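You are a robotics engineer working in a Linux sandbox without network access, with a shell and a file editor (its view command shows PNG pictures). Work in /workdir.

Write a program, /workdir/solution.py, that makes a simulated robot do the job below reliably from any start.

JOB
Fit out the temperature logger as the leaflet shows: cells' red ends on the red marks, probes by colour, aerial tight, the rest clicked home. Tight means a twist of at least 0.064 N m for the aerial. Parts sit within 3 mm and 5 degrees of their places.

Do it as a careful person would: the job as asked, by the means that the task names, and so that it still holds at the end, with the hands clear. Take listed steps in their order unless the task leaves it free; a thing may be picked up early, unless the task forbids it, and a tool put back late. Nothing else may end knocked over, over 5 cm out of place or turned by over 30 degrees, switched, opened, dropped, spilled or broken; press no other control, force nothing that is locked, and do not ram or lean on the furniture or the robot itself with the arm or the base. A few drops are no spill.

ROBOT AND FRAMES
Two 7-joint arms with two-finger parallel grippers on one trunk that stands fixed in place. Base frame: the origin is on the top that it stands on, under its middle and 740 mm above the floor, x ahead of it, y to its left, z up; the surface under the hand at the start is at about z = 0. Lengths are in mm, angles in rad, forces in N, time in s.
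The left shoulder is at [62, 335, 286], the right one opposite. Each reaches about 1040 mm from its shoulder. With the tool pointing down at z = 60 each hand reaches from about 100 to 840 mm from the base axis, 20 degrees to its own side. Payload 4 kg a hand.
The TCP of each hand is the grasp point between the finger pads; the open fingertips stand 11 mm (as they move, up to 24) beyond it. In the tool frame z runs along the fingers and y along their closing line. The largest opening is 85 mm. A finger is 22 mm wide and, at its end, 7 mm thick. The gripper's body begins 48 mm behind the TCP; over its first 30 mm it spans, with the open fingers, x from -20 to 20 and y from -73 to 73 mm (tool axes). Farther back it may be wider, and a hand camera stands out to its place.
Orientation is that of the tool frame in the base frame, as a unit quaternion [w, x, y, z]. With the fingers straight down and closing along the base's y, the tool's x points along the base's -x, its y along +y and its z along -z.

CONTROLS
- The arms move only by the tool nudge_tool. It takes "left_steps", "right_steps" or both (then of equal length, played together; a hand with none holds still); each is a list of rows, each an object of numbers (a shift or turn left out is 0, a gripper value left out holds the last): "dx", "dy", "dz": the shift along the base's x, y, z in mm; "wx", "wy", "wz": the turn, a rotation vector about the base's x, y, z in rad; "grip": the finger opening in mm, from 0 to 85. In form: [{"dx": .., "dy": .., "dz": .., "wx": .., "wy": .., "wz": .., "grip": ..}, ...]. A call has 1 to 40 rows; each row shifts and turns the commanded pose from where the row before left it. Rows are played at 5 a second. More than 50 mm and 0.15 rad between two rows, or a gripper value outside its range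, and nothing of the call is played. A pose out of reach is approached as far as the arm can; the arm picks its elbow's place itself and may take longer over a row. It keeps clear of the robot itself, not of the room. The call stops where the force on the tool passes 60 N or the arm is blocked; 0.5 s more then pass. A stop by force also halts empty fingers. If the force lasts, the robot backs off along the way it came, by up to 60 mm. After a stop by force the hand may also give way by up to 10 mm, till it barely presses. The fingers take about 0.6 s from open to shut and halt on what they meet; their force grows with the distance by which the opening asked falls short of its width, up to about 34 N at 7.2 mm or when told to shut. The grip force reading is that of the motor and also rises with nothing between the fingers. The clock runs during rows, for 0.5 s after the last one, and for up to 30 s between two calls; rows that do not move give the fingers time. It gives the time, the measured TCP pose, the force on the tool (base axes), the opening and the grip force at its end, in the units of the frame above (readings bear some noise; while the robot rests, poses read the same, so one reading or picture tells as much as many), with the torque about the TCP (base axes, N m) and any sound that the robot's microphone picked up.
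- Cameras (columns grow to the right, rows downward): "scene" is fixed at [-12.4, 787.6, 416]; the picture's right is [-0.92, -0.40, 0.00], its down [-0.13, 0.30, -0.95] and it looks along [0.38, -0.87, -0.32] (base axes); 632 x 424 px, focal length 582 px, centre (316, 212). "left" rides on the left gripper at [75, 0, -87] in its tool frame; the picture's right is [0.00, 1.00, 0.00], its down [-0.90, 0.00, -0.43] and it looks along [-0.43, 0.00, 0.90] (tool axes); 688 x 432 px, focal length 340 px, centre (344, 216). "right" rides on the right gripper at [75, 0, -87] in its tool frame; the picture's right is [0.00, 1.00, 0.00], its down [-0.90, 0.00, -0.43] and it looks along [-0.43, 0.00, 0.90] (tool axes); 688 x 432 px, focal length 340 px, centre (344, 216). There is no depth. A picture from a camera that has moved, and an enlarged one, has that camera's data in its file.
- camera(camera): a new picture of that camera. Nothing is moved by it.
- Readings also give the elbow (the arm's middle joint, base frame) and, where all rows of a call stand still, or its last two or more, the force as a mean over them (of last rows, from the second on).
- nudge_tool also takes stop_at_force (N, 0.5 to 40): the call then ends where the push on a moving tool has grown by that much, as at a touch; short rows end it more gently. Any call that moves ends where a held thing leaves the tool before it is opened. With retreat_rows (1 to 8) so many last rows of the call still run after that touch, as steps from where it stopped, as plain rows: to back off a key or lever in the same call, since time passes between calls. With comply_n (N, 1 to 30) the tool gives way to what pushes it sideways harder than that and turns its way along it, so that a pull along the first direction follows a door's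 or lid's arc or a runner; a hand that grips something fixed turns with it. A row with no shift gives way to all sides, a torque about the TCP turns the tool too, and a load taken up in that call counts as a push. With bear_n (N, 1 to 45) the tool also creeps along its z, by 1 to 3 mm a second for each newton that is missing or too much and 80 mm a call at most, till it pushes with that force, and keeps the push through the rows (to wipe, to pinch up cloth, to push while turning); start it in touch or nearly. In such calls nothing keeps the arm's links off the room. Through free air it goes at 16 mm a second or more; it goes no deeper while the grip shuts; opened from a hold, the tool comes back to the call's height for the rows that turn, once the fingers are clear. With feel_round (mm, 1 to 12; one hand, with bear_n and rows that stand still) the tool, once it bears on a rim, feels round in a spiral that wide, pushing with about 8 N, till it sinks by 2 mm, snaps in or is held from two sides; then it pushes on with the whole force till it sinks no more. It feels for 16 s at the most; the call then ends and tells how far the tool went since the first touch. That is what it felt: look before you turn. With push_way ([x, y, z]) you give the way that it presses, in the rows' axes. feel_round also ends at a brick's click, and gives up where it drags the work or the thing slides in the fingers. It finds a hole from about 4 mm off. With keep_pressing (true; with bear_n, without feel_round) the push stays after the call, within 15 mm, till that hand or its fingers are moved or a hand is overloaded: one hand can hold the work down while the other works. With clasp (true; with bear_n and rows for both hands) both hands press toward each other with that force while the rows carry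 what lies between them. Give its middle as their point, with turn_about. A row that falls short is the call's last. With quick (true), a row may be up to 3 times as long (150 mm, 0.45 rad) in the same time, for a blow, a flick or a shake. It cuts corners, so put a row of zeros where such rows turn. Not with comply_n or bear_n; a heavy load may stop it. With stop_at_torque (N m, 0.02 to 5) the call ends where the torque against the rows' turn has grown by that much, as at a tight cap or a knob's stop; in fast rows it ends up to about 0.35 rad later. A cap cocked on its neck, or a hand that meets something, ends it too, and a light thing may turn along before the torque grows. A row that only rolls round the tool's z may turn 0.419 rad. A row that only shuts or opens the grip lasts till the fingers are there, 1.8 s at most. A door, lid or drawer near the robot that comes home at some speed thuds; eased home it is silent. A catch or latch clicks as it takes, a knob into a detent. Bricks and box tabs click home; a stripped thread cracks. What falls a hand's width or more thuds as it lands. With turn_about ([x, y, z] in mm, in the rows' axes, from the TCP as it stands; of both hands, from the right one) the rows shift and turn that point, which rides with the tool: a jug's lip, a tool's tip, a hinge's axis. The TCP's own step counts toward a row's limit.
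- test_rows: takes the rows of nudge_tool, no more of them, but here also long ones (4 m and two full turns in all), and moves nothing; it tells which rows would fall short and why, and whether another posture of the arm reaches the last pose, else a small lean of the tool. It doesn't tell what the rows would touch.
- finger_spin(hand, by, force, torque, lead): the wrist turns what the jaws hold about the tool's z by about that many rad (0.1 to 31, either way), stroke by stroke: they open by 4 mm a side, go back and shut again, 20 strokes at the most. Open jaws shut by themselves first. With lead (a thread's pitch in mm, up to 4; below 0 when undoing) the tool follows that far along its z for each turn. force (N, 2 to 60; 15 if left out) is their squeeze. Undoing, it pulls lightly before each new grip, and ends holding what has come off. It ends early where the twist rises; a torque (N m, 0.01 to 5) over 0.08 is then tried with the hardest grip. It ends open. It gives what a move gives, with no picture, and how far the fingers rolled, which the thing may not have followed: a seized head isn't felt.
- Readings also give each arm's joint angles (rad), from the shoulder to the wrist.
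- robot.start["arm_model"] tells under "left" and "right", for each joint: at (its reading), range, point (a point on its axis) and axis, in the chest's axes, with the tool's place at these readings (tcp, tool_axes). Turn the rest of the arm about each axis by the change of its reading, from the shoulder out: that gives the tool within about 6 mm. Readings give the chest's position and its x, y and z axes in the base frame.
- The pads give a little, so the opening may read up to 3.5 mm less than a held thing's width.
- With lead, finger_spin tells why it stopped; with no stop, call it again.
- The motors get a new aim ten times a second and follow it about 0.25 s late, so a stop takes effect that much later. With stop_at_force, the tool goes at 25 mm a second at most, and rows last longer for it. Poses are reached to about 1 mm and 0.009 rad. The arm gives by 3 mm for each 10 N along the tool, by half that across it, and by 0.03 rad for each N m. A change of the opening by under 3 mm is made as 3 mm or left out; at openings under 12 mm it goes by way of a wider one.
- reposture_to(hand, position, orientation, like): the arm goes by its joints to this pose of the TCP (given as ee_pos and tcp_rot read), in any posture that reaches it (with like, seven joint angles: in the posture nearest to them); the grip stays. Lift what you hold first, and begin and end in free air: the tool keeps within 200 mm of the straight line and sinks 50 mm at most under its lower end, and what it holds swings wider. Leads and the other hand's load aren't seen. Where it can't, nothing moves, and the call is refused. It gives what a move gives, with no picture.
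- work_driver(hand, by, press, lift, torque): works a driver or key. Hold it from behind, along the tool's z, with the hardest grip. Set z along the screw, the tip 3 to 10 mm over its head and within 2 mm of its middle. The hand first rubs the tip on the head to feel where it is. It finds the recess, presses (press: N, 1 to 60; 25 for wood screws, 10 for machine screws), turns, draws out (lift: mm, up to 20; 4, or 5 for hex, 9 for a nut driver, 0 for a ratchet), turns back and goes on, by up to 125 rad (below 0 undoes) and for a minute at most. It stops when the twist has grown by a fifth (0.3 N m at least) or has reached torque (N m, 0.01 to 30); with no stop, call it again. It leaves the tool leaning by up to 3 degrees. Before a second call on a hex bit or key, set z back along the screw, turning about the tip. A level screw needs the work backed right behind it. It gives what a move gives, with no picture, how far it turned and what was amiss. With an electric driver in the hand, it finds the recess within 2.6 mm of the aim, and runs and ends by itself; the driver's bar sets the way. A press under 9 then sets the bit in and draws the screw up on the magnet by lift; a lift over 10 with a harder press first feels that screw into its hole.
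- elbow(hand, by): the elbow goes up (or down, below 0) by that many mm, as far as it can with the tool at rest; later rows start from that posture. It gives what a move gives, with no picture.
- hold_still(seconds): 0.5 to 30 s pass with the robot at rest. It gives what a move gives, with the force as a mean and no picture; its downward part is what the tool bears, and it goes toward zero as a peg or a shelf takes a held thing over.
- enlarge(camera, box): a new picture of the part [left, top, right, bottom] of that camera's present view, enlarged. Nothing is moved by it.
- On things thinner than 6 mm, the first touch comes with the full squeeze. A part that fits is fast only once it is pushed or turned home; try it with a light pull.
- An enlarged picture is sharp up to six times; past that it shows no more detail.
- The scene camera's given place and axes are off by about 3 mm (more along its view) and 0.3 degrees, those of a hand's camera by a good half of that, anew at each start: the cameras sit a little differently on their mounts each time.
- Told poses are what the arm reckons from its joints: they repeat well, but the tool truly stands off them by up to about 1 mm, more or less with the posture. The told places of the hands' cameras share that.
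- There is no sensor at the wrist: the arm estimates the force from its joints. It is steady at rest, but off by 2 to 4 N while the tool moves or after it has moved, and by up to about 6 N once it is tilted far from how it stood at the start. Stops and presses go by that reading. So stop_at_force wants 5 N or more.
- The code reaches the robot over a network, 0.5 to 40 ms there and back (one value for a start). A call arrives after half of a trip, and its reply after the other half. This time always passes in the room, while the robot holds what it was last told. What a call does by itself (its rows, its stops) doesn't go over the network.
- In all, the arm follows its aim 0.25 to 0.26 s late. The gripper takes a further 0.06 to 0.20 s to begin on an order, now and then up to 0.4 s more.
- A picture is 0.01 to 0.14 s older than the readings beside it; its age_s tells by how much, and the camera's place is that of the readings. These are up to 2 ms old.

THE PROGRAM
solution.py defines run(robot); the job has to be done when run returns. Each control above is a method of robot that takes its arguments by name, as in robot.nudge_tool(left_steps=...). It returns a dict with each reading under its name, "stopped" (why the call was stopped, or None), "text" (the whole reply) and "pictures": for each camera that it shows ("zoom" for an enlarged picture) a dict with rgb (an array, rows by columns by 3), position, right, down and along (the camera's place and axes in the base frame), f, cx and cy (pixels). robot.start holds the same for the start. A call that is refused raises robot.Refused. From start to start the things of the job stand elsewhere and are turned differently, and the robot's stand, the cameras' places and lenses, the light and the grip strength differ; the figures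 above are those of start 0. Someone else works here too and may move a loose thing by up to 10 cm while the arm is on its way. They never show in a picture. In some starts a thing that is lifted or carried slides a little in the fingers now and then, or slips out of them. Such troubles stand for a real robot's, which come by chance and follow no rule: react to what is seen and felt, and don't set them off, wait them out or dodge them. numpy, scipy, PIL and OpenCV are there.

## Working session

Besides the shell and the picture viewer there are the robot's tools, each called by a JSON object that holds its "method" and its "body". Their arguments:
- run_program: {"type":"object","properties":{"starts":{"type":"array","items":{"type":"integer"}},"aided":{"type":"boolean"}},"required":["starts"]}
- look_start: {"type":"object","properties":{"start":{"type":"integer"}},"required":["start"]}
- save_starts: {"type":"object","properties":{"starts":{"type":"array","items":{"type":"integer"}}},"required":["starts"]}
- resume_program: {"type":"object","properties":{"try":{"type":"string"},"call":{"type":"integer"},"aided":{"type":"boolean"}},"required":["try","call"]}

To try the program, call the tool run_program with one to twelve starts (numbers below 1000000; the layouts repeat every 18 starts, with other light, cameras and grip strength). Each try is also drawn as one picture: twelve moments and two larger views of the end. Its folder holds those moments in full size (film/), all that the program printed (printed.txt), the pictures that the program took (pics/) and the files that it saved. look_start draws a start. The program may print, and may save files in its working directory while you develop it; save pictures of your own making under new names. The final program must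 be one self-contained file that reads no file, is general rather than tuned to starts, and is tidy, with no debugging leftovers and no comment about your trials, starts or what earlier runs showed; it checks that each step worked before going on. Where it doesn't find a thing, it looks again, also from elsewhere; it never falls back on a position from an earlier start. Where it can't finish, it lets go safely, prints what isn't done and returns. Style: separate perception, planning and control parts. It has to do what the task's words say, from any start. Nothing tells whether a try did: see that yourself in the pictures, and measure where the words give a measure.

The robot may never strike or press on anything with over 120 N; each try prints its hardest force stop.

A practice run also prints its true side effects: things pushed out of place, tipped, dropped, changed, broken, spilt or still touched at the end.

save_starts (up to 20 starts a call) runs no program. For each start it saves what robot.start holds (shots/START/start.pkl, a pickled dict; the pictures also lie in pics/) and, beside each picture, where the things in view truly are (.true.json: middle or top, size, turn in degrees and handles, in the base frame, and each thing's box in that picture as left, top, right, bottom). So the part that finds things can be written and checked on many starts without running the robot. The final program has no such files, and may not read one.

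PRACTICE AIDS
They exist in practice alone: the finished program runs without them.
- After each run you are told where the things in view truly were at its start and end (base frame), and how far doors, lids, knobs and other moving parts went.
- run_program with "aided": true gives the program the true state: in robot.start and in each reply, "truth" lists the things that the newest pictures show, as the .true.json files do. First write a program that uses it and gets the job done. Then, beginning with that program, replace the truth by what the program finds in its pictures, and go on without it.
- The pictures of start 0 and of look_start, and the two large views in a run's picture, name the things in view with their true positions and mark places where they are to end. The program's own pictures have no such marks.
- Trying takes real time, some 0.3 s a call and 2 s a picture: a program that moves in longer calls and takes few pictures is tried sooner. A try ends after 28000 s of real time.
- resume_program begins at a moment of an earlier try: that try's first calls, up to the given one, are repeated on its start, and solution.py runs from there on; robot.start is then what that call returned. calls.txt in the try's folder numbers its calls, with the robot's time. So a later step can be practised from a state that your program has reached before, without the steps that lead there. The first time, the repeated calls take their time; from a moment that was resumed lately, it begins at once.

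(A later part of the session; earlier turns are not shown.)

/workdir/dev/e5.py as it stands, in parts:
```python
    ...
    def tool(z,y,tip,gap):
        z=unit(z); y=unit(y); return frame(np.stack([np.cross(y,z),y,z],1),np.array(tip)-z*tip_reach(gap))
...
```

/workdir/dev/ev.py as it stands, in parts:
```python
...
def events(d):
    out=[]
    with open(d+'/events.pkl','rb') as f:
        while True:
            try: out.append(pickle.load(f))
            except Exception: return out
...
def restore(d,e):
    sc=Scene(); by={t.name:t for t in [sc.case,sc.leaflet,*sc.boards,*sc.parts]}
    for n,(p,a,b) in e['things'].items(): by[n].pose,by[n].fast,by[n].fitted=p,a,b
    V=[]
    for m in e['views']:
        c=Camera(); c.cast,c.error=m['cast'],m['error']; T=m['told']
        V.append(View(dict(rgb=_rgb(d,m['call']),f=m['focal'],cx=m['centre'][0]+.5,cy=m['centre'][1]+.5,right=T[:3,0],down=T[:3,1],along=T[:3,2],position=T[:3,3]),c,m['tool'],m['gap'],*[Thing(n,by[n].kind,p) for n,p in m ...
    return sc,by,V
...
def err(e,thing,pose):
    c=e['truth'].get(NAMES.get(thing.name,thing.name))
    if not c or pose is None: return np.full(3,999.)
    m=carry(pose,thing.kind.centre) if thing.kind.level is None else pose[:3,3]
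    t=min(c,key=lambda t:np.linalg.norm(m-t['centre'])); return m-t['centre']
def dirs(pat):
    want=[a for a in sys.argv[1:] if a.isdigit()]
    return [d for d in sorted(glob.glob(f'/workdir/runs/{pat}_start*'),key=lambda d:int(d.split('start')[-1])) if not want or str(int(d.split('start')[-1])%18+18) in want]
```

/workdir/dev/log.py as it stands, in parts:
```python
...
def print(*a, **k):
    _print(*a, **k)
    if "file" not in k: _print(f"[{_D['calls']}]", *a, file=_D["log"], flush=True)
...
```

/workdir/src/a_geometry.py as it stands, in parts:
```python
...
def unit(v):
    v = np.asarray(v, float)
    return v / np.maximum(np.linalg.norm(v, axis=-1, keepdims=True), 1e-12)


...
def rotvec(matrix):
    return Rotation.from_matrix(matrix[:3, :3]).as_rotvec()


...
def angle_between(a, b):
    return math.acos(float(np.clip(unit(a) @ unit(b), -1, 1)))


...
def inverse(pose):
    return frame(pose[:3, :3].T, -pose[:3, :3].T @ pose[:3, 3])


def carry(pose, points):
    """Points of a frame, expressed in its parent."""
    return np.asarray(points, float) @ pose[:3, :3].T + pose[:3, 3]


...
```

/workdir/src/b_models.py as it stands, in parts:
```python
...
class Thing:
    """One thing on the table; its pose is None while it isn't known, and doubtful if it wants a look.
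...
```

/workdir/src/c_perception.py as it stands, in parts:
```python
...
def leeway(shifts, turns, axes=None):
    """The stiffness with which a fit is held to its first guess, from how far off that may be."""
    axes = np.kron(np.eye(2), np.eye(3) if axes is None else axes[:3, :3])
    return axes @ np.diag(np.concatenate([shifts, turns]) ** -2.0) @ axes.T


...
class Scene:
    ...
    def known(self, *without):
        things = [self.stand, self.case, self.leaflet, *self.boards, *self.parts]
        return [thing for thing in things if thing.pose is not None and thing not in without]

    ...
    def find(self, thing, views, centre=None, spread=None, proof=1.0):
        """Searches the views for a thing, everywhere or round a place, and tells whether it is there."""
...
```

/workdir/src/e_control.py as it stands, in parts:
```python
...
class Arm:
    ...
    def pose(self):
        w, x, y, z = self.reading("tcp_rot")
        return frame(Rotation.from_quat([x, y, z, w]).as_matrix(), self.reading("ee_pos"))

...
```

```bash
cd /workdir && grep -h -B3 -A3 " spin " runs/016_*/log.txt | cut -c1-200 | grep -v "track\|reply"; cat dev/p2.py; cat dev/common.py
```

```text
[363 499s] aim [-0.1  0.1 -0.3]r[-0.   0.1  0. ] 
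[371 508s] touch [-0.   0.3  4.4] [0.1, -1.6, 1.8] 
[372 572s] spin None 17.63 82.10 [0.1, -0.24, -0.21] 
[373 594s] spin the twist at the wrist rose to the torque asked for 0.73 81.90 [0.17, 0.09, -0.22] 
[384 603s] misfit aerial 0.44 0.91 0.00 True 
--
[467 673s] aim [-0.5  0.6  0. ]r[ 0.   0.2 -0. ] 
[479 687s] touch [0.2 0.2 4.2] [1.6, 0.7, 0.3] 
[480 759s] spin None 17.10 82.30 [-0.06, 0.11, 0.01] 
[481 781s] spin the twist at the wrist rose to the torque asked for 1.26 81.30 [-0.01, 0.02, 0.08] 
[482 783s] no way right False [ 66.4 205.4 216.6]r[155.9 -90.    0. ] [1.436, 0.778, 0.105, 1.463, -0.098, 0.901, -1.576] 
[482] [482 783s] no way right False [ 66.4 205.4 216.6]r[155.9 -90.    0. ] [1.436, 0.778, 0.105, 1.463, -0.098, 0.901, -1.576] 
[484 789s] no way right False [ 66.4 205.4 216.6]r[155.9 -90.    0. ] [0.305, 0.079, 0.086, 1.541, -0.005, 1.518, -1.791] 
--
[447 676s] aim [-0.3 -0.6 -0.3]r[-0.   0.1 -0. ] 
[455 686s] touch [-0.5 -0.2  7.6] [3.5, -0.1, -0.5] 
[456 749s] spin None 17.98 85.40 [0.15, 0.15, 0.12] 
[457 787s] spin the twist at the wrist rose to the torque asked for 6.02 84.50 [-0.05, 0.28, 0.12] 
[468 797s] misfit aerial 0.14 0.95 0.00 True 
--
[357 496s] aim [-0.2  0.2  0.4]r[-0.  -0.5 -0. ] 
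[366 507s] touch [-0.3 -0.   4.3] [-1.0, -0.1, 0.0] 
[367 570s] spin None 17.98 79.90 [0.1, 0.01, -0.05] 
[368 591s] spin the twist at the wrist rose to the torque asked for 0.38 80.10 [-0.04, -0.2, 0.01] 
exec(open('dev/common.py').read())
import json
POSES={n:pickle.load(open(f'dev/cache/{n}.pkl','rb')) for n in KINDS}
def layout(s):
    T=get(runs()[s])[1]
    fixed=[Thing('stand',STAND,np.eye(4))]
    t=T['logger case']; case=Thing('case',CASE,flat(*t['centre'][:2],CASE_HEIGHT,math.radians(t['yaw']))); fixed.append(case)
    for n,k in (('logger leaflet',LEAFLET),('probe board',PROBE_BOARD),('battery board',BATTERY_BOARD)):
        if n in T: fixed.append(Thing(n,k,flat(*T[n]['centre'][:2],0,math.radians(T[n]['yaw']))))
    parts=job_parts()
    for p,n in zip(parts,['lithium cell','lithium cell2','battery cover','display module','memory stick','aerial','purple probe','green probe','yellow probe','red probe']):
        if 'probe' in n: p.pose=flat(*T[n]['centre'][:2],26)
        elif n=='aerial': p.pose=flat(*T[n]['centre'][:2],10)
        elif s in POSES[n]:
            p.pose=p.kind.settled(POSES[n][s])
            if np.linalg.norm(p.middle-T[n]['centre'])>4: print('  (bad pose',n,')')
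    return case,fixed,[p for p in parts if p.pose is not None]
planners=[Planner(h,AM[h],np.array([0,0,285.8])) for h in ('left','right')]
def lean(T): return math.degrees(angle_between(-Z,T[:3,2]))
def simulate(case,fixed,parts,only=None):
    for p in parts:
        for k in range(4):
            seat=case.pose@p.seat
            if only and p.name not in only: p.pose=seat; break
            t0=time.time()
            m=next_move(planners,Relief(fixed+[q for q in parts if q is not p]),p,seat)
            if m is None: print('  ',p.name,'NO MOVE','%.1fs'%(time.time()-t0)); p.pose=seat; break
            G=inverse(p.pose)@m.pick.tool; tip=carry(G,Z*tip_reach(m.width))
            if m.cost>1.5 or m.goal is not seat or time.time()-t0>5 or len(sys.argv)==2:
                print('  ',p.name,m.side,'seat' if m.goal is seat else 'PARK %s'%m.goal[:3,3].round(),'w',m.width,'cost %.2f pick %.2f put %.2f'%(m.cost,m.pick.cost,m.put.cost),'lean %d %d'%(lean(m.pick.tool),lean(m.put.tool)),'tip',tip.round(1),'gaps',m.pick.gap,m.put.gap,'%.1fs'%(time.time()-t0))
            p.pose=m.goal
            if m.goal is seat: break
if __name__=='__main__':
  for s in starts():
    print(s,flush=True); simulate(*layout(s))
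import sys,time; sys.path.insert(0,'dev')
from data import *
def note(*a): pass
for f in ('src/a_geometry.py','src/b_models.py','src/c_perception.py','src/d_planning.py','dev/am.py'): exec(compile(open(f).read(),f,'exec'))
np.set_printoptions(precision=2,suppress=True,linewidth=170)
def views_of(data):
    cams={'left':Camera(),'right':Camera()}; V=[]
    for p in data:
        v=View(p,cams[p['hand']],p['tool'],p['gap']); v.tag=p['tag']; v.hand=p['hand']; V.append(v)
    for h,c in cams.items(): c.balance([v for v in V if v.hand==h and v.tag=='survey'])
    return V,cams
def draw(view,things,others=(),gamma=0.7,k=1):
    im=(255*(view.rgb/255.)**gamma).astype(np.uint8); im=cv2.resize(im,None,fx=k,fy=k)
    for t in things:
        if t.pose is None: continue
        o=Outline(t.kind,t.pose,view,[x for x in others if x is not t and x.pose is not None]); off,q=best_match(o,1.5)
        for uv,a,b in zip(view.project(o.points),off,q):
            c=(0,255,0) if b>0.25 and abs(a)<0.6 else (255,255,0) if b>0.1 and abs(a)<1 else (255,0,255)
            cv2.circle(im,tuple((((uv+0.5)*k-0.5)*16).round().astype(int)),16,c,-1,cv2.LINE_AA,4)
    return im
import os
def prepared(s):
    """views with calibrated cameras, and fixed things from the truth"""
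    data,T=get(runs()[s]); V,cams=views_of(data); f=f'dev/cache/cal{s}.pkl'
    t=T['logger case']; P=flat(*t['centre'][:2],CASE_HEIGHT,math.radians(t['yaw']))
    if not os.path.exists(f):
        os.makedirs('dev/cache',exist_ok=True); out={}
        for h in cams:
            C=[v for v in V if v.tag=='case' and v.hand==h]
            out[h]=(refine(CASE,P,C,[],LEVEL,(5,3,2,1,1),cams[h]),cams[h].error)
        pickle.dump(out,open(f,'wb'))
    out=pickle.load(open(f,'rb'))
    for h in cams: cams[h].error=out[h][1]
    fixed=[Thing('stand',STAND,np.eye(4)),Thing('logger case',CASE,out['right'][0])]
    for n,k in (('logger leaflet',LEAFLET),('probe board',PROBE_BOARD),('battery board',BATTERY_BOARD)):
        if n in T: fixed.append(Thing(n,k,flat(*T[n]['centre'][:2],0,math.radians(T[n]['yaw']))))
    return V,cams,T,fixed
KINDS={'lithium cell':CELL,'lithium cell2':CELL,'battery cover':COVER,'display module':DISPLAY,'memory stick':STICK,'aerial':AERIAL,'purple probe':PROBES[PURPLE],'green probe':PROBES[GREEN]}
def starts(): return [s for s in runs() if not [a for a in sys.argv[1:] if a.isdigit()] or str(s) in sys.argv[1:]]
def crop(view,im,centre,radius,size=300):
    uv=view.project(centre); r=radius*view.scale(centre); k=size/(2*r)
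    return cv2.warpAffine(im,np.array([[k,0,size/2-k*uv[0]],[0,k,size/2-k*uv[1]]]),(size,size))
def sheet(ims,out,cols):
    ims=list(ims)
    while len(ims)%cols: ims.append(ims[0]*0)
    cv2.imwrite(out,np.vstack([np.hstack(ims[i:i+cols]) for i in range(0,len(ims),cols)])[...,::-1])

def best_match(o,reach):
    off,q=o.match(reach); k=(q/(1+(off/reach)**2)).argmax(1) if len(q) else np.zeros(0,int); i=np.arange(len(k)); return off[i,k],q[i,k]
```

```bash
cd /workdir && grep -n "cover" runs/016_start55/log.txt | cut -c1-200 | head -40; cat dev/f2.py dev/par.sh dev/bad.sh
```

```text
7:[60 90s] find cover [337.3 424.   28.7] tilt0 0.61 True <6v> ERR[0.3 1.  1.7] #7
24:[81 132s] track cover [336.8 423.6  28.5] tilt0 0.71 True <3v> ERR[-0.2  0.6  1.5] #24
58:[176 238s] find cover [337.5 423.5  28.5] tilt76 0.57 True <3v> ERR[0.5 0.5 1.5] #38
60:[176 238s] misfit cover 350.66 -24.26 1.79 False 
61:[176] Setback: there is no room to take hold of the cover.
62:[185 249s] find cover [337.5 423.4  28.3] tilt75 0.55 True <3v> ERR[0.5 0.4 1.3] #40
64:[185 249s] misfit cover 350.55 -24.51 1.79 False 
65:[185] Setback: there is no room to take hold of the cover.
66:[194 260s] find cover [337.4 423.5  28.4] tilt76 0.57 True <3v> ERR[0.4 0.5 1.4] #42
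68:[194 260s] misfit cover 350.65 -24.33 1.80 False 
69:[194] Setback: there is no room to take hold of the cover.
70:[203 270s] find cover [337.1 423.5  28.3] tilt4 0.63 True <3v> ERR[0.1 0.5 1.3] #44
72:[203 270s] misfit cover 350.53 -24.49 1.29 False 
73:[203 270s] move cover left w42 cost 0.65 (0.02,0.15) lean 4,0 gaps 54,54 to [218.   93.8  36.8] 
74:[206 275s] track cover [337.1 423.6  28.3] tilt4 0.71 True <1v> ERR[0.1 0.6 1.3] #46
75:[209 281s] pick at cover [-0.1 -1.  -0.2]r[-0.   0.4  0.1] [-0.7, 0.5, 1.2] 
77:[216 289s] in hand cover firm [ 0.3 -0.3  0.3] ry-0.0 0.55 ERR[0.3 0.6 0.9] slid [-3.8 -0.3  0.6] ry-0.1 0.67 ERR[-1.2 -3.2  0.6] SLID #47
85:[238 312s] track cover [218.2  94.   53.2] tilt0 0.66 True <3v> ERR[0.2 0.  1.2] #50
87:[238 312s] misfit cover 0.11 0.30 0.00 True 
exec(open('/workdir/dev/ev.py').read())
# replays the finds of a run in order, with the scene as the replay has it
pat=os.environ.get('PAT','01[45]'); only=os.environ.get('ONLY')
for d in dirs(pat):
    out=[]
    for e in events(d):
        if e['what']!='find' or (only and not re.search(only,e['name'])): continue
        sc,by,V=restore(d,e); th=by[e['name']]
        for t in sc.parts:
            if t.pose is not None and np.abs(err(e,t,t.pose)).max()>15: t.pose=None
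        res={}
        def note(tag,thing,pose,support,found,views): res.update(pose=pose,support=support)
        t0=time.time(); sc.find(th,V,*e['k']['a'],**e['k']['kw']); E=err(e,th,res['pose'])
        bad=np.abs(E[:2]).max()>6
        out.append(f"{'**' if bad else ''}{e['name'][:7]}/{len(V)} {res['support'] or 0:.2f}"+(f" {E.round()}#{e['n']}" if bad else '')+f" {time.time()-t0:.0f}s")
    print(d.split('start')[1],'; '.join(out),flush=True)
#!/bin/bash
export OMP_NUM_THREADS=1 OPENBLAS_NUM_THREADS=1
python3 "$@" $(seq 18 26) > /tmp/o1 2>&1 & python3 "$@" $(seq 27 35) > /tmp/o2 2>&1; wait; cat /tmp/o1 /tmp/o2
#!/bin/bash
# lists finds that were refused or wrong
for d in runs/$1_start*; do python3 - $d <<'PY'
import sys,re
d=sys.argv[1]
for l in open(d+'/log.txt'):
    if ' find ' in l or ' track ' in l or 'Setback' in l or 'calibrate' in l:
        m=re.search(r'ERR\[(.*?)\]',l); e=max(abs(float(x)) for x in m.group(1).split()) if m else 0
        if 'False' in l or e>7 or 'Setback' in l: print(d.split('start')[1],l.strip()[:130])
PY
done
```

```bash
cd /workdir && cat > /tmp/v.py <<'EOF'
import cv2,glob,numpy as np
a=cv2.imread(glob.glob('runs/016_start55/o038*')[0]); b=cv2.imread(glob.glob('runs/016_start55/o044*')[0])
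cv2.imwrite('view/a.jpg',cv2.resize(np.vstack([a,b]),None,fx=0.8,fy=0.8))
EOF
python /tmp/v.py
```

```text
(no output)
```

View /workdir/view/a.jpg

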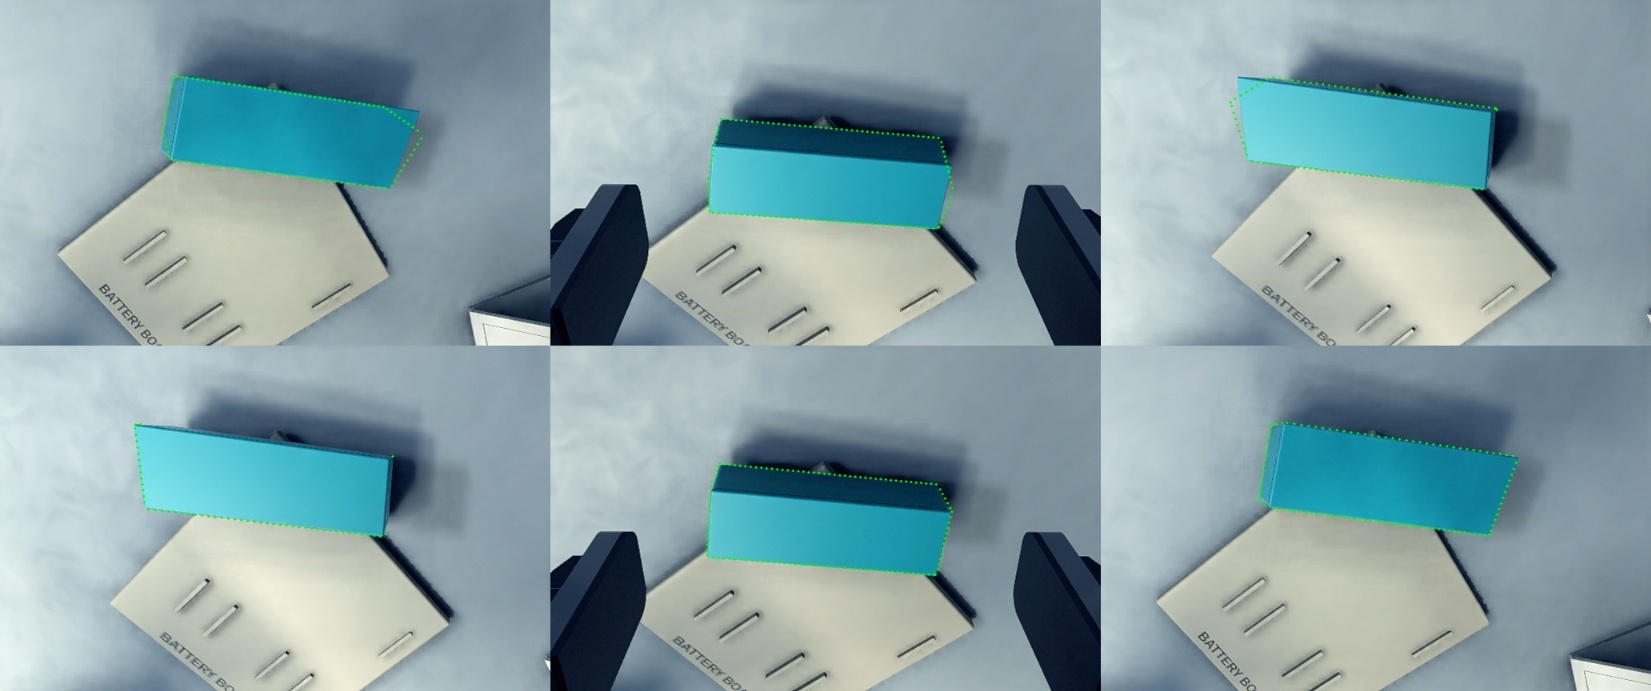

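```bash
cd /workdir && cat > dev/f4.py <<'EOF'
exec(open('/workdir/dev/ev.py').read())
d='/workdir/runs/'+sys.argv[1]; n=int(sys.argv[2])
e=[e for e in events(d) if e['n']==n][0]
sc,by,V=restore(d,e); th=by[e['name']]
_fit=fit
def fit(kind,guess,views,others,stiff,reaches=(4,2,1)):
    s=_fit(kind,guess,views,others,stiff,reaches)
    t=lambda p: round(math.degrees(angle_between(Z,p[:3,2])))
    print('tilt',t(guess),'->',t(s.pose),err(e,th,s.pose).round(1),'%.2f %.0f merit %.0f'%(s.support,s.length,s.merit))
    return s
sc.find(th,V,*e['k']['a'],**e['k']['kw'])
print('hint'); fit(th.kind,e['things'][e['name']][0],V,sc.known(th),LOOSE,(9,3,1)); fit(th.kind,e['things'][e['name']][0],V,sc.known(th),LOOSE)
EOF
python dev/f4.py 016_start55 38
```

```text
tilt 1 -> 4 [0.1 0.6 1.3] 0.63 831 merit 356
tilt 84 -> 76 [0.5 0.5 1.5] 0.57 981 merit 360
tilt 79 -> 64 [-0.5 -1.8  8.4] 0.38 1095 merit 193
tilt 89 -> 104 [0.6 0.5 1.6] 0.33 1776 merit 240
tilt 76 -> 76 [0.6 0.4 1.6] 0.57 981 merit 366
tilt 76 -> 76 [0.5 0.5 1.5] 0.57 981 merit 360
tilt 76 -> 76 [0.5 0.5 1.5] 0.57 981 merit 360
tilt 90 -> 76 [0.5 0.5 1.5] 0.57 981 merit 360
tilt 76 -> 76 [0.5 0.5 1.5] 0.57 981 merit 360
tilt 15 -> 4 [0.1 0.6 1.4] 0.62 831 merit 352
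tilt 104 -> 104 [0.6 0.5 1.7] 0.34 1776 merit 240
tilt 104 -> 104 [0.7 0.4 1.6] 0.33 1785 merit 241
hint
tilt 0 -> 4 [0.1 0.6 1.3] 0.63 831 merit 357
tilt 0 -> 4 [0.1 0.6 1.3] 0.63 831 merit 356
```

```bash
cd /workdir && for d in runs/016_start{70,54,59,55}; do echo $d; grep -E " in hand | touch | felt | move " $d/log.txt | sed -E 's/^\[[0-9]+ [0-9]+s\] //; s/cost [0-9.]+ \([0-9.,]+\) //; s/ gaps.*//; s/ERR/E/g; s/ +/ /g' | awk '/^move/{printf "\n%s |",$0;next} /^in hand/{sub(/in hand.* firm/,"firm"); printf " %s |",$0;next} /^touch/{sub(/\] \[.*/,"]"); printf " %s",$0;next} /^felt/{sub(/\] \[.*/,"]"); printf " %s",$0}' | cut -c1-260; echo; done
```

```text
runs/016_start70

move first cell left w26 lean 15,0 | firm [-0.5 -0.6 -0.3] ry-0.0 0.59 E[ 0.5 -0.1 0.4] slid [-0.5 -0.6 -0.7] ry-1.1 0.61 E[ 0.5 -0. 0.8] #31 | touch [-0. 0.7 7.5]
move second cell left w26 lean 0,0 | firm [ 0.3 -0.5 0.2] ry-0.0 0.66 E[-0.1 0.6 -0.7] slid [ 0.6 -0.4 -0.5] ry-0.6 0.67 E[-0. 0.3 -0. ] #37 | touch [-0. 1.2 6.9]
move cover left w42 lean 5,0 | firm [ 0.8 -0.8 0.6] ry-0.0 0.58 E[0.5 0.2 0.5] slid [-2.9 -0.8 0.9] ry-0.2 0.72 E[-0.2 3.7 0.1] SLID #43 | touch [-0.8 -0.3 19.9] felt [-0.9 4.6 -1.7]
move display left w54 lean 0,0 | firm [ 0.6 -0.2 0.5] ry0.1 0.80 E[-0.5 0.1 2.2] slid [-0.9 -0.3 2.6] ry-0.3 0.87 E[1.1 0.4 0.1] #51 | touch [-0.5 -0.7 9.1]
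move memory stick right w19 lean 11,11 | firm [0.6 0.2 0.5] ry-0.0 0.48 E[-0.2 -0.1 2.1] slid [-1.1 -0.1 2.3] ry-0.8 0.68 E[ 1.2 -0.1 -0. ] SLID #58 | touch [0.7 0.6 5.6]
move aerial right w17 lean 0,0 | firm [ 0.4 -0.1 0.4] ry0.0 0.68 E[0.1 0.4 1.3] slid [ 2.3 -0.1 1.4] ry-3.4 0.66 E[-1.8 0.4 0.2] #67 | touch [-0.3 -0. 4.3]
move purple probe right w15.8 lean 0,0 | firm [ 0.3 -0.6 0.2] ry0.0 0.27 E[ 0.6 -0.1 -0. ] slid [-0.2 -1.1 0.2] ry1.1 0.34 E[1.2 0.2 0. ] SLID #78 | touch [ 0.4 -0.4 6.4]
move green probe right w15.8 lean 0,0 | firm [-0.3 -0.7 -0.3] ry-0.0 0.33 E[0.3 0.2 0.2] slid [ 0.3 -0.7 -1.1] ry12.0 0.37 E[ 0.3 -0.5 1. ] #85 | touch [0.3 0.2 5.9]
move yellow probe right w15.8 lean 0,0 | firm [-0. -0.2 -0. ] ry0.0 0.36 E[ 0.2 -0.6 0.4] slid [-0.2 -0.2 -0.1] ry0.4 0.33 E[ 0.1 -0.4 0.4] #93 | touch [-0.2 0. 6.3]
move red probe left w15.8 lean 11,11 | firm [ 0. -0.8 -0. ] ry-0.0 0.31 E[1. 0.8 1.2] slid [ 0.3 2.8 -0.2] ry-1.0 0.29 E[-2.1 2.5 1.5] #100 | touch [0.4 0.4 6. ]

runs/016_start54

move first cell left w26 lean 0,0 | firm [-0.3 -0.3 -0.2] ry-0.0 0.68 E[0.4 0.7 0.4] slid [-0.2 -0.3 -0.6] ry-0.5 0.69 E[0.4 0.6 0.8] #30 | touch [0. 0.9 7.1]
move second cell left w26 lean 0,0 | firm [ 0.8 -0.2 0.6] ry-0.0 0.73 E[0.6 0.5 1.2] slid [ 0.7 -0.2 0.8] ry-0.5 0.73 E[0.6 0.6 1. ] #36 | touch [0.3 0.6 7.8]
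move cover left w42 lean 3,0 | firm [-0.7 0.3 -0.5] ry-0.0 0.63 E[ 0.5 -2.7 1.5] slid [-1.3 0.3 0.4] ry0.5 0.65 E[ 0.3 -3.3 0.6] #42 | touch [-0.3 -1.2 19. ]
move display right w54 lean 29,0 | firm [0.3 0.7 0.2] ry0.0 0.31 E[-0.7 -1. 0.9] slid [ 0.7 0.6 -0.4] ry1.0 0.31 E[-0.3 -1.1 1.5] #48 | touch [-0.6 0.6 6.1]
move memory stick right w45 lean 0,0 |
move memory stick right w19 lean 56,34 | firm [0. 0.6 0. ] ry0.0 0.59 E[ 1.7 -0.5 2.4] slid [-0.3 0.6 0.6] ry0.6 0.59 E[ 1.1 -0.4 2.2] #56 | touch [-0.3 -0.2 7.2]
move aerial right w17 lean 0,0 | firm [ 0.1 -0.1 0.1] ry-0.0 0.57 E[-0.1 -0.1 2.9] slid [ 0.9 -0.1 -0.1] ry-1.1 0.57 E[-0.4 0.7 3.1] #63 | touch [-0. 0.3 4.4]
move purple probe right w15.8 lean 0,0 | firm [-0.2 0. -0.2] ry-0.0 0.45 E[ 0.9 -0.8 2.2] slid [-0.3 0. 0.6] ry-0.7 0.44 E[ 0.9 -0.9 1.4] #73 | touch [-0.3 -0.1 6.1]
move green probe right w15.8 lean 0,0 | firm [-0.3 0.1 -0.3] ry-0.0 0.45 E[ 0.3 -1.2 2.1] slid [-0.8 0.2 0.2] ry0.3 0.40 E[ 0.2 -0.7 1.7] #80 | touch [-0. 0.2 6.6]
move yellow probe right w15.8 lean 0,0 | firm [-0.1 0.5 -0.1] ry-0.0 0.37 E[ 0.4 -0.9 2. ] slid [-0.8 0.6 0.2] ry0.7 0.37 E[ 0.4 -1.6 1.7] #88 | touch [0.8 0.7 6.4]
move red probe right w15.8 lean 11,11 | firm [0. 0.4 0. ] ry0.0 0.42 E[ 0.3 -1. 1.9] slid [-0.5 0.3 0.3] ry1.1 0.46 E[-0.2 -1.3 1.8] #95 | touch [0.7 1. 6.8]

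runs/016_start59

move first cell left w26 lean 11,11 | firm [-0.6 0.4 -0.4] ry-0.0 0.61 E[ 0.7 -0.8 2.6] slid [-1.1 0.3 0.2] ry-0.9 0.62 E[ 0.7 -1.5 2.1] #44 | touch [ 0.1 -0.7 7.8]
move second cell left w26 lean 0,0 | firm [-0.3 -0.2 -0.2] ry-0.0 0.63 E[0.8 0.8 1.9] slid [ 0.2 -0.3 -0.8] ry0.4 0.63 E[0.9 0.4 2.5] #50 | touch [-0.1 0.5 7.5]
move cover left w42 lean 5,0 | firm [ 0.2 -0.6 0.1] ry0.0 0.56 E[0.4 1. 1.9] slid [-2.9 -0.6 0.2] ry0.2 0.69 E[0.1 4.1 1.8] SLID #56 | touch [ 0.1 0.5 19.6]
move display right w54 lean 11,11 | firm [ 0. -0.1 -0. ] ry0.1 0.60 E[ 0.7 -0.4 1.4] slid [ 0.5 -0. -0.4] ry1.1 0.63 E[ 0.1 -0.4 1.7] #62 | touch [1.1 0.2 6.2]
move memory stick left w19 lean 22,23 |
move memory stick left w19 lean 56,34 | firm [ 0.1 -0.3 0. ] ry-0.0 0.33 E[-3. -0.6 3.6] slid [ 0.3 -0.3 -0.3] ry-3.0 0.30 E[-3.3 -0.7 3.8] #71 | touch [ 0.2 0.1 12. ]
move aerial left w17 lean 0,0 | firm [0.2 0.1 0.2] ry-0.0 0.64 E[ 0.5 -0. 3.3] slid [ 0.9 0.1 -0.1] ry-0.7 0.58 E[0.1 0.5 3.6] #81 | touch [-0.5 -0.2 7.6]
move purple probe right w15.8 lean 0,0 | firm [-0.2 -0.2 -0.1] ry-0.0 0.38 E[0.5 0.1 2.1] slid [-0.1 -0.2 0.5] ry-1.1 0.37 E[ 0.6 -0. 1.4] #91 | touch [-0.2 0.4 5.9]
move green probe right w15.8 lean 0,0 | firm [-0.1 0.1 -0.1] ry-0.0 0.40 E[ 0.5 -0.7 2. ] slid [-0.1 0.1 2.8] ry-3.7 0.36 E[ 0.5 -0.7 -0.8] #98 | touch [-0. -0.1 10.4]
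move yellow probe right w15.8 lean 0,0 | firm [-0. 0.6 -0. ] ry0.0 0.29 E[ 0.9 -0.9 2.5] slid [0.8 0.6 0.4] ry-2.2 0.29 E[ 0.8 -0.1 2.1] #104 | touch [ 0.6 0.2 11. ]
move red probe right w15.8 lean 11,11 |
move red probe right w15.8 lean 22,34 | firm [-0.5 -0.3 -0.4] ry0.0 0.25 E[ 1.2 -2.6 2.8] slid [-0.5 -0.3 -0.5] ry0.2 0.26 E[ 1.3 -2.6 2.9] #114 | touch [ 0.3 0.3 13.4] felt [ 1.2 -1.6 0.4]

runs/016_start55

move first cell left w26 lean 15,0 | firm [ 0.3 -0.2 0.2] ry-0.0 0.40 E[-0.3 -0.4 0.7] slid [ 0.6 -0.3 -0.6] ry-0.9 0.40 E[-0.2 -0.1 1.5] #28 | touch [-0.3 -0.9 7.5]
move second cell left w26 lean 15,0 | firm [-0.2 -0.4 -0.1] ry-0.0 0.60 E[-0.6 -0.5 0.8] slid [-0. -0.5 -0.8] ry-1.2 0.61 E[-0.5 -0.3 1.5] #34 | touch [-0.1 -1.1 7.7]
move cover left w42 lean 4,0 | firm [ 0.3 -0.3 0.3] ry-0.0 0.55 E[0.3 0.6 0.9] slid [-3.8 -0.3 0.6] ry-0.1 0.67 E[-1.2 -3.2 0.6] SLID #47 | touch [-0.7 -0.7 19.8]
move display right w54 lean 5,5 |
move display left w54 lean 29,0 | firm [ 0.3 -0.2 0.2] ry-0.0 0.59 E[0.4 0.4 1.9] slid [-0.6 -0.1 1.3] ry-0.7 0.59 E[-0.4 0.7 0.8] #58 | touch [-0.1 -0.5 6.9]
move memory stick right w19 lean 0,0 |
move memory stick right w19 lean 57,34 | firm [-0.4 0.2 -0.3] ry-0.0 0.57 E[-0.4 0.7 1.5] slid [-0.8 0.3 0.5] ry-2.1 0.61 E[0.3 0.4 1.1] #66 | touch [ 0.2 0.3 10.2] felt [-0.8 -0.9 0.9]
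move aerial right w17 lean 22,22 |
move aerial right w17 lean 22,22 |
move aerial right w17 lean 0,0 | firm [ 0.1 -0.6 0.1] ry-0.0 0.71 E[0.3 0.2 2.2] slid [ 0.8 -0.6 -1.1] ry-0.1 0.66 E[ 1. -0.1 3.4] #83 | touch [0.2 0.2 4.2]
```

```bash
cd /workdir && cp -r src src_bak3 && cat > dev/h2.py <<'EOF'
exec(open('/workdir/dev/ev.py').read())
for d in sorted(glob.glob('/workdir/runs/%s_start*'%os.environ.get('PAT','016'))):
    E=events(d)
    for i,e in enumerate(E):
        if e['what']!='regauge' or not re.search(os.environ.get('ONLY','.'),e['name']): continue
        sc,by,V=restore(d,e); _,_,W=restore(d,E[i+1]); kind=by[e['name']].kind
        held=Thing(e['name'],kind,e['held']); tool=V[0].tool; others=sc.known()
        for v in W: v.hand[1:]=[held]
        sight = unit(held.middle - V[0].pose[:3, 3])
        axes = np.transpose([np.cross(tool[:3, 1], sight), tool[:3, 1], sight])
        out=[]
        for views,st,re_ in ((V,leeway((1,1,0.05),(0.002,)*3,axes),(2.5,1)),(V,leeway((2,1,0.05),(0.002,)*3,axes),(4,2,1)),(W,leeway((2,1,0.05),(0.002,)*3,axes),(4,2,1)),(W,leeway((6,1,3),(0.002,0.1,0.002),axes),(8,3,1))):
            s=fit(kind,held.pose,views,others,st,re_); o=(carry(s.pose,kind.centre)-held.middle)@axes
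            out.append('%5.1f %4.1f %4.1f r%4.1f %.2f'%(*o,np.degrees(rotvec(s.pose@inverse(held.pose))@tool[:3,1]),s.support))
        print(d[-2:],'%-12s'%e['name'],' | '.join(out),flush=True)
EOF
python dev/h2.py
```

```text
54 first cell    -0.3 -0.3  0.0 r-0.0 0.68 |  -0.4 -0.3  0.0 r-0.0 0.68 |  -0.4 -0.4  0.0 r-0.0 0.68 |  -0.5 -0.4 -0.1 r-0.3 0.69
54 second cell    1.0 -0.2  0.0 r-0.0 0.73 |   1.1 -0.2  0.0 r-0.0 0.73 |   1.1 -0.3  0.0 r-0.0 0.73 |   1.2 -0.3  0.9 r 0.2 0.73
54 cover         -0.9  0.3  0.0 r-0.0 0.63 |  -1.1  0.3  0.0 r-0.0 0.64 |  -1.0  0.4  0.0 r-0.0 0.65 |  -0.7  0.3  1.2 r 0.4 0.66
54 display        0.3  0.7 -0.0 r 0.0 0.31 |   0.3  0.7 -0.0 r 0.0 0.31 |   0.2  0.7 -0.0 r 0.0 0.32 |   0.0  0.7 -1.0 r-0.6 0.35
54 memory stick   0.0  0.6  0.0 r 0.0 0.59 |   0.0  0.6  0.0 r 0.0 0.59 |   0.1  0.6  0.0 r-0.0 0.61 |   0.1  0.6  1.2 r 0.6 0.61
54 aerial         0.1 -0.1 -0.0 r-0.0 0.57 |   0.1 -0.1 -0.0 r-0.0 0.59 |   0.0 -0.1 -0.0 r-0.0 0.68 |   0.4 -0.1 -0.4 r-0.8 0.66
54 purple probe  -0.3  0.0  0.0 r-0.0 0.45 |  -0.3  0.0  0.0 r-0.0 0.45 |  -0.3  0.0  0.0 r 0.0 0.43 |   0.3  0.1  1.7 r-0.9 0.44
54 green probe   -0.5  0.1  0.0 r-0.0 0.45 |  -0.5  0.1  0.0 r 0.0 0.45 |  -0.5  0.2  0.0 r 0.0 0.44 |  -1.6  0.2  0.4 r 3.3 0.42
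54 yellow probe  -0.2  0.5  0.0 r-0.0 0.37 |  -0.2  0.5  0.0 r 0.0 0.37 |  -0.2  0.6  0.0 r 0.0 0.37 |   2.0  0.6  2.8 r-3.2 0.39
54 red probe      0.0  0.4 -0.0 r 0.0 0.42 |   0.0  0.4 -0.0 r 0.0 0.42 |   0.0  0.3  0.0 r 0.0 0.44 |  -0.4  0.3  0.8 r 1.8 0.43
55 first cell     0.3 -0.2 -0.0 r-0.0 0.40 |   0.4 -0.2 -0.0 r-0.0 0.40 |   0.4 -0.2 -0.0 r-0.0 0.48 |   0.2 -0.3 -0.5 r-0.8 0.48
55 second cell   -0.3 -0.4  0.0 r-0.0 0.60 |  -0.3 -0.4  0.0 r-0.0 0.60 |  -0.2 -0.5  0.0 r-0.1 0.60 |  -0.3 -0.5  0.9 r-0.4 0.59
55 cover          0.4 -0.3  0.0 r-0.0 0.55 |   0.9 -0.3  0.0 r-0.0 0.55 |   1.0 -0.3  0.0 r-0.0 0.56 |  -2.6 -0.4  2.9 r 0.0 0.68
55 display        0.3 -0.2  0.0 r-0.0 0.59 |   0.3 -0.2  0.0 r-0.0 0.59 |   0.4 -0.2  0.0 r-0.0 0.52 |   0.2 -0.1  1.5 r-0.7 0.52
55 memory stick  -0.5  0.2  0.0 r-0.0 0.57 |  -0.5  0.2  0.0 r-0.0 0.58 |  -0.4  0.2  0.0 r-0.0 0.54 |  -0.4  0.2  1.3 r-1.6 0.49
55 aerial         0.1 -0.6 -0.0 r-0.0 0.71 |   0.2 -0.6 -0.0 r-0.0 0.71 |   0.1 -0.6 -0.0 r-0.0 0.81 |   0.6 -0.6 -0.4 r-1.0 0.80
59 first cell    -0.7  0.4  0.0 r-0.0 0.61 |  -0.7  0.4  0.0 r-0.0 0.61 |  -0.6  0.3  0.0 r-0.0 0.64 |  -0.6  0.3  1.6 r-0.1 0.65
59 second cell   -0.3 -0.2 -0.0 r-0.0 0.63 |  -0.3 -0.2 -0.0 r-0.0 0.63 |  -0.3 -0.3 -0.0 r 0.0 0.64 |  -0.3 -0.3 -0.6 r 1.2 0.64
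59 cover          0.2 -0.6  0.0 r 0.0 0.56 |   0.3 -0.6  0.0 r 0.0 0.56 |   0.3 -0.6  0.0 r 0.0 0.57 |  -2.0 -0.6  2.0 r 0.1 0.67
59 display        0.0 -0.1 -0.0 r 0.1 0.60 |   0.0 -0.1 -0.0 r 0.1 0.60 |   0.0 -0.1 -0.0 r 0.1 0.63 |   0.2 -0.1 -0.7 r 0.8 0.64
59 memory stick   0.1 -0.3  0.0 r-0.0 0.33 |   0.1 -0.3  0.0 r-0.0 0.34 |   0.1 -0.4  0.0 r-0.0 0.32 |   0.5 -0.5  4.1 r-1.6 0.37
59 aerial         0.3  0.1 -0.0 r-0.0 0.64 |   0.4  0.1 -0.0 r-0.0 0.62 |   0.3  0.1 -0.0 r-0.0 0.74 |   0.7  0.1 -0.2 r-0.7 0.75
59 purple probe  -0.2 -0.2  0.0 r-0.0 0.38 |  -0.2 -0.2  0.0 r-0.0 0.38 |  -0.3 -0.1  0.0 r-0.0 0.42 |   0.3 -0.1  0.6 r-1.2 0.43
59 green probe   -0.1  0.1  0.0 r-0.0 0.40 |  -0.1  0.1  0.0 r-0.0 0.40 |  -0.2  0.1  0.0 r 0.0 0.43 |   1.7  0.1  3.5 r-3.0 0.41
59 yellow probe  -0.0  0.6  0.0 r 0.0 0.29 |  -0.0  0.6  0.0 r 0.0 0.29 |  -0.1  0.7  0.0 r 0.0 0.32 |   6.0  0.6  3.5 r-11.6 0.33
59 red probe     -0.7 -0.3 -0.0 r 0.0 0.25 |  -0.7 -0.3 -0.0 r 0.0 0.25 |  -0.7 -0.4 -0.0 r 0.0 0.50 |  -0.7 -0.4 -0.5 r 0.2 0.53
70 first cell    -0.6 -0.6  0.0 r-0.0 0.59 |  -0.6 -0.6  0.0 r-0.0 0.59 |  -0.6 -0.7  0.0 r-0.1 0.66 |  -0.7 -0.6  0.0 r-1.0 0.66
70 second cell    0.4 -0.5 -0.0 r-0.0 0.66 |   0.4 -0.5 -0.0 r-0.0 0.66 |   0.4 -0.5 -0.0 r-0.0 0.67 |   0.3 -0.4 -0.3 r-0.3 0.67
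70 cover          1.0 -0.8  0.0 r-0.0 0.58 |   1.5 -0.8  0.0 r-0.0 0.57 |   1.5 -0.8  0.0 r-0.0 0.59 |  -1.8 -0.8  2.5 r-0.2 0.73
70 display        0.8 -0.2  0.0 r 0.1 0.80 |   0.8 -0.2  0.0 r 0.1 0.80 |   0.9 -0.2  0.0 r 0.2 0.79 |   0.7 -0.3  2.8 r-0.4 0.85
70 memory stick   0.8  0.2  0.0 r-0.0 0.48 |   0.9  0.2  0.0 r-0.0 0.47 |   0.8  0.4  0.0 r-0.0 0.61 |   0.5 -0.8  2.5 r-0.6 0.61
70 aerial         0.6 -0.1 -0.0 r 0.0 0.68 |   0.6 -0.1 -0.0 r-0.0 0.67 |   0.5 -0.2 -0.0 r-0.0 0.73 |   1.3 -0.2 -0.7 r-1.5 0.76
70 purple probe   0.4 -0.6 -0.0 r 0.0 0.27 |   0.4 -1.1  0.0 r 0.0 0.34 |   0.4 -1.2  0.0 r 0.0 0.35 |  -0.4 -1.2  0.4 r 2.4 0.35
70 green probe   -0.4 -0.7  0.0 r-0.0 0.33 |  -0.5 -0.7  0.0 r-0.0 0.33 |  -0.5 -0.7  0.0 r 0.0 0.35 |  -1.2 -0.8 -1.5 r12.8 0.39
70 yellow probe  -0.0 -0.2 -0.0 r 0.0 0.36 |  -0.1 -0.2 -0.0 r 0.0 0.36 |  -0.1 -0.2  0.0 r 0.0 0.35 |  -0.3 -0.2  0.9 r 1.4 0.34
70 red probe      0.0 -0.8 -0.0 r-0.0 0.31 |   0.7 -0.7 -0.0 r-0.0 0.33 |   2.4 -0.7  0.0 r 0.0 0.38 |  -1.3  3.0 -0.5 r 2.7 0.40
```

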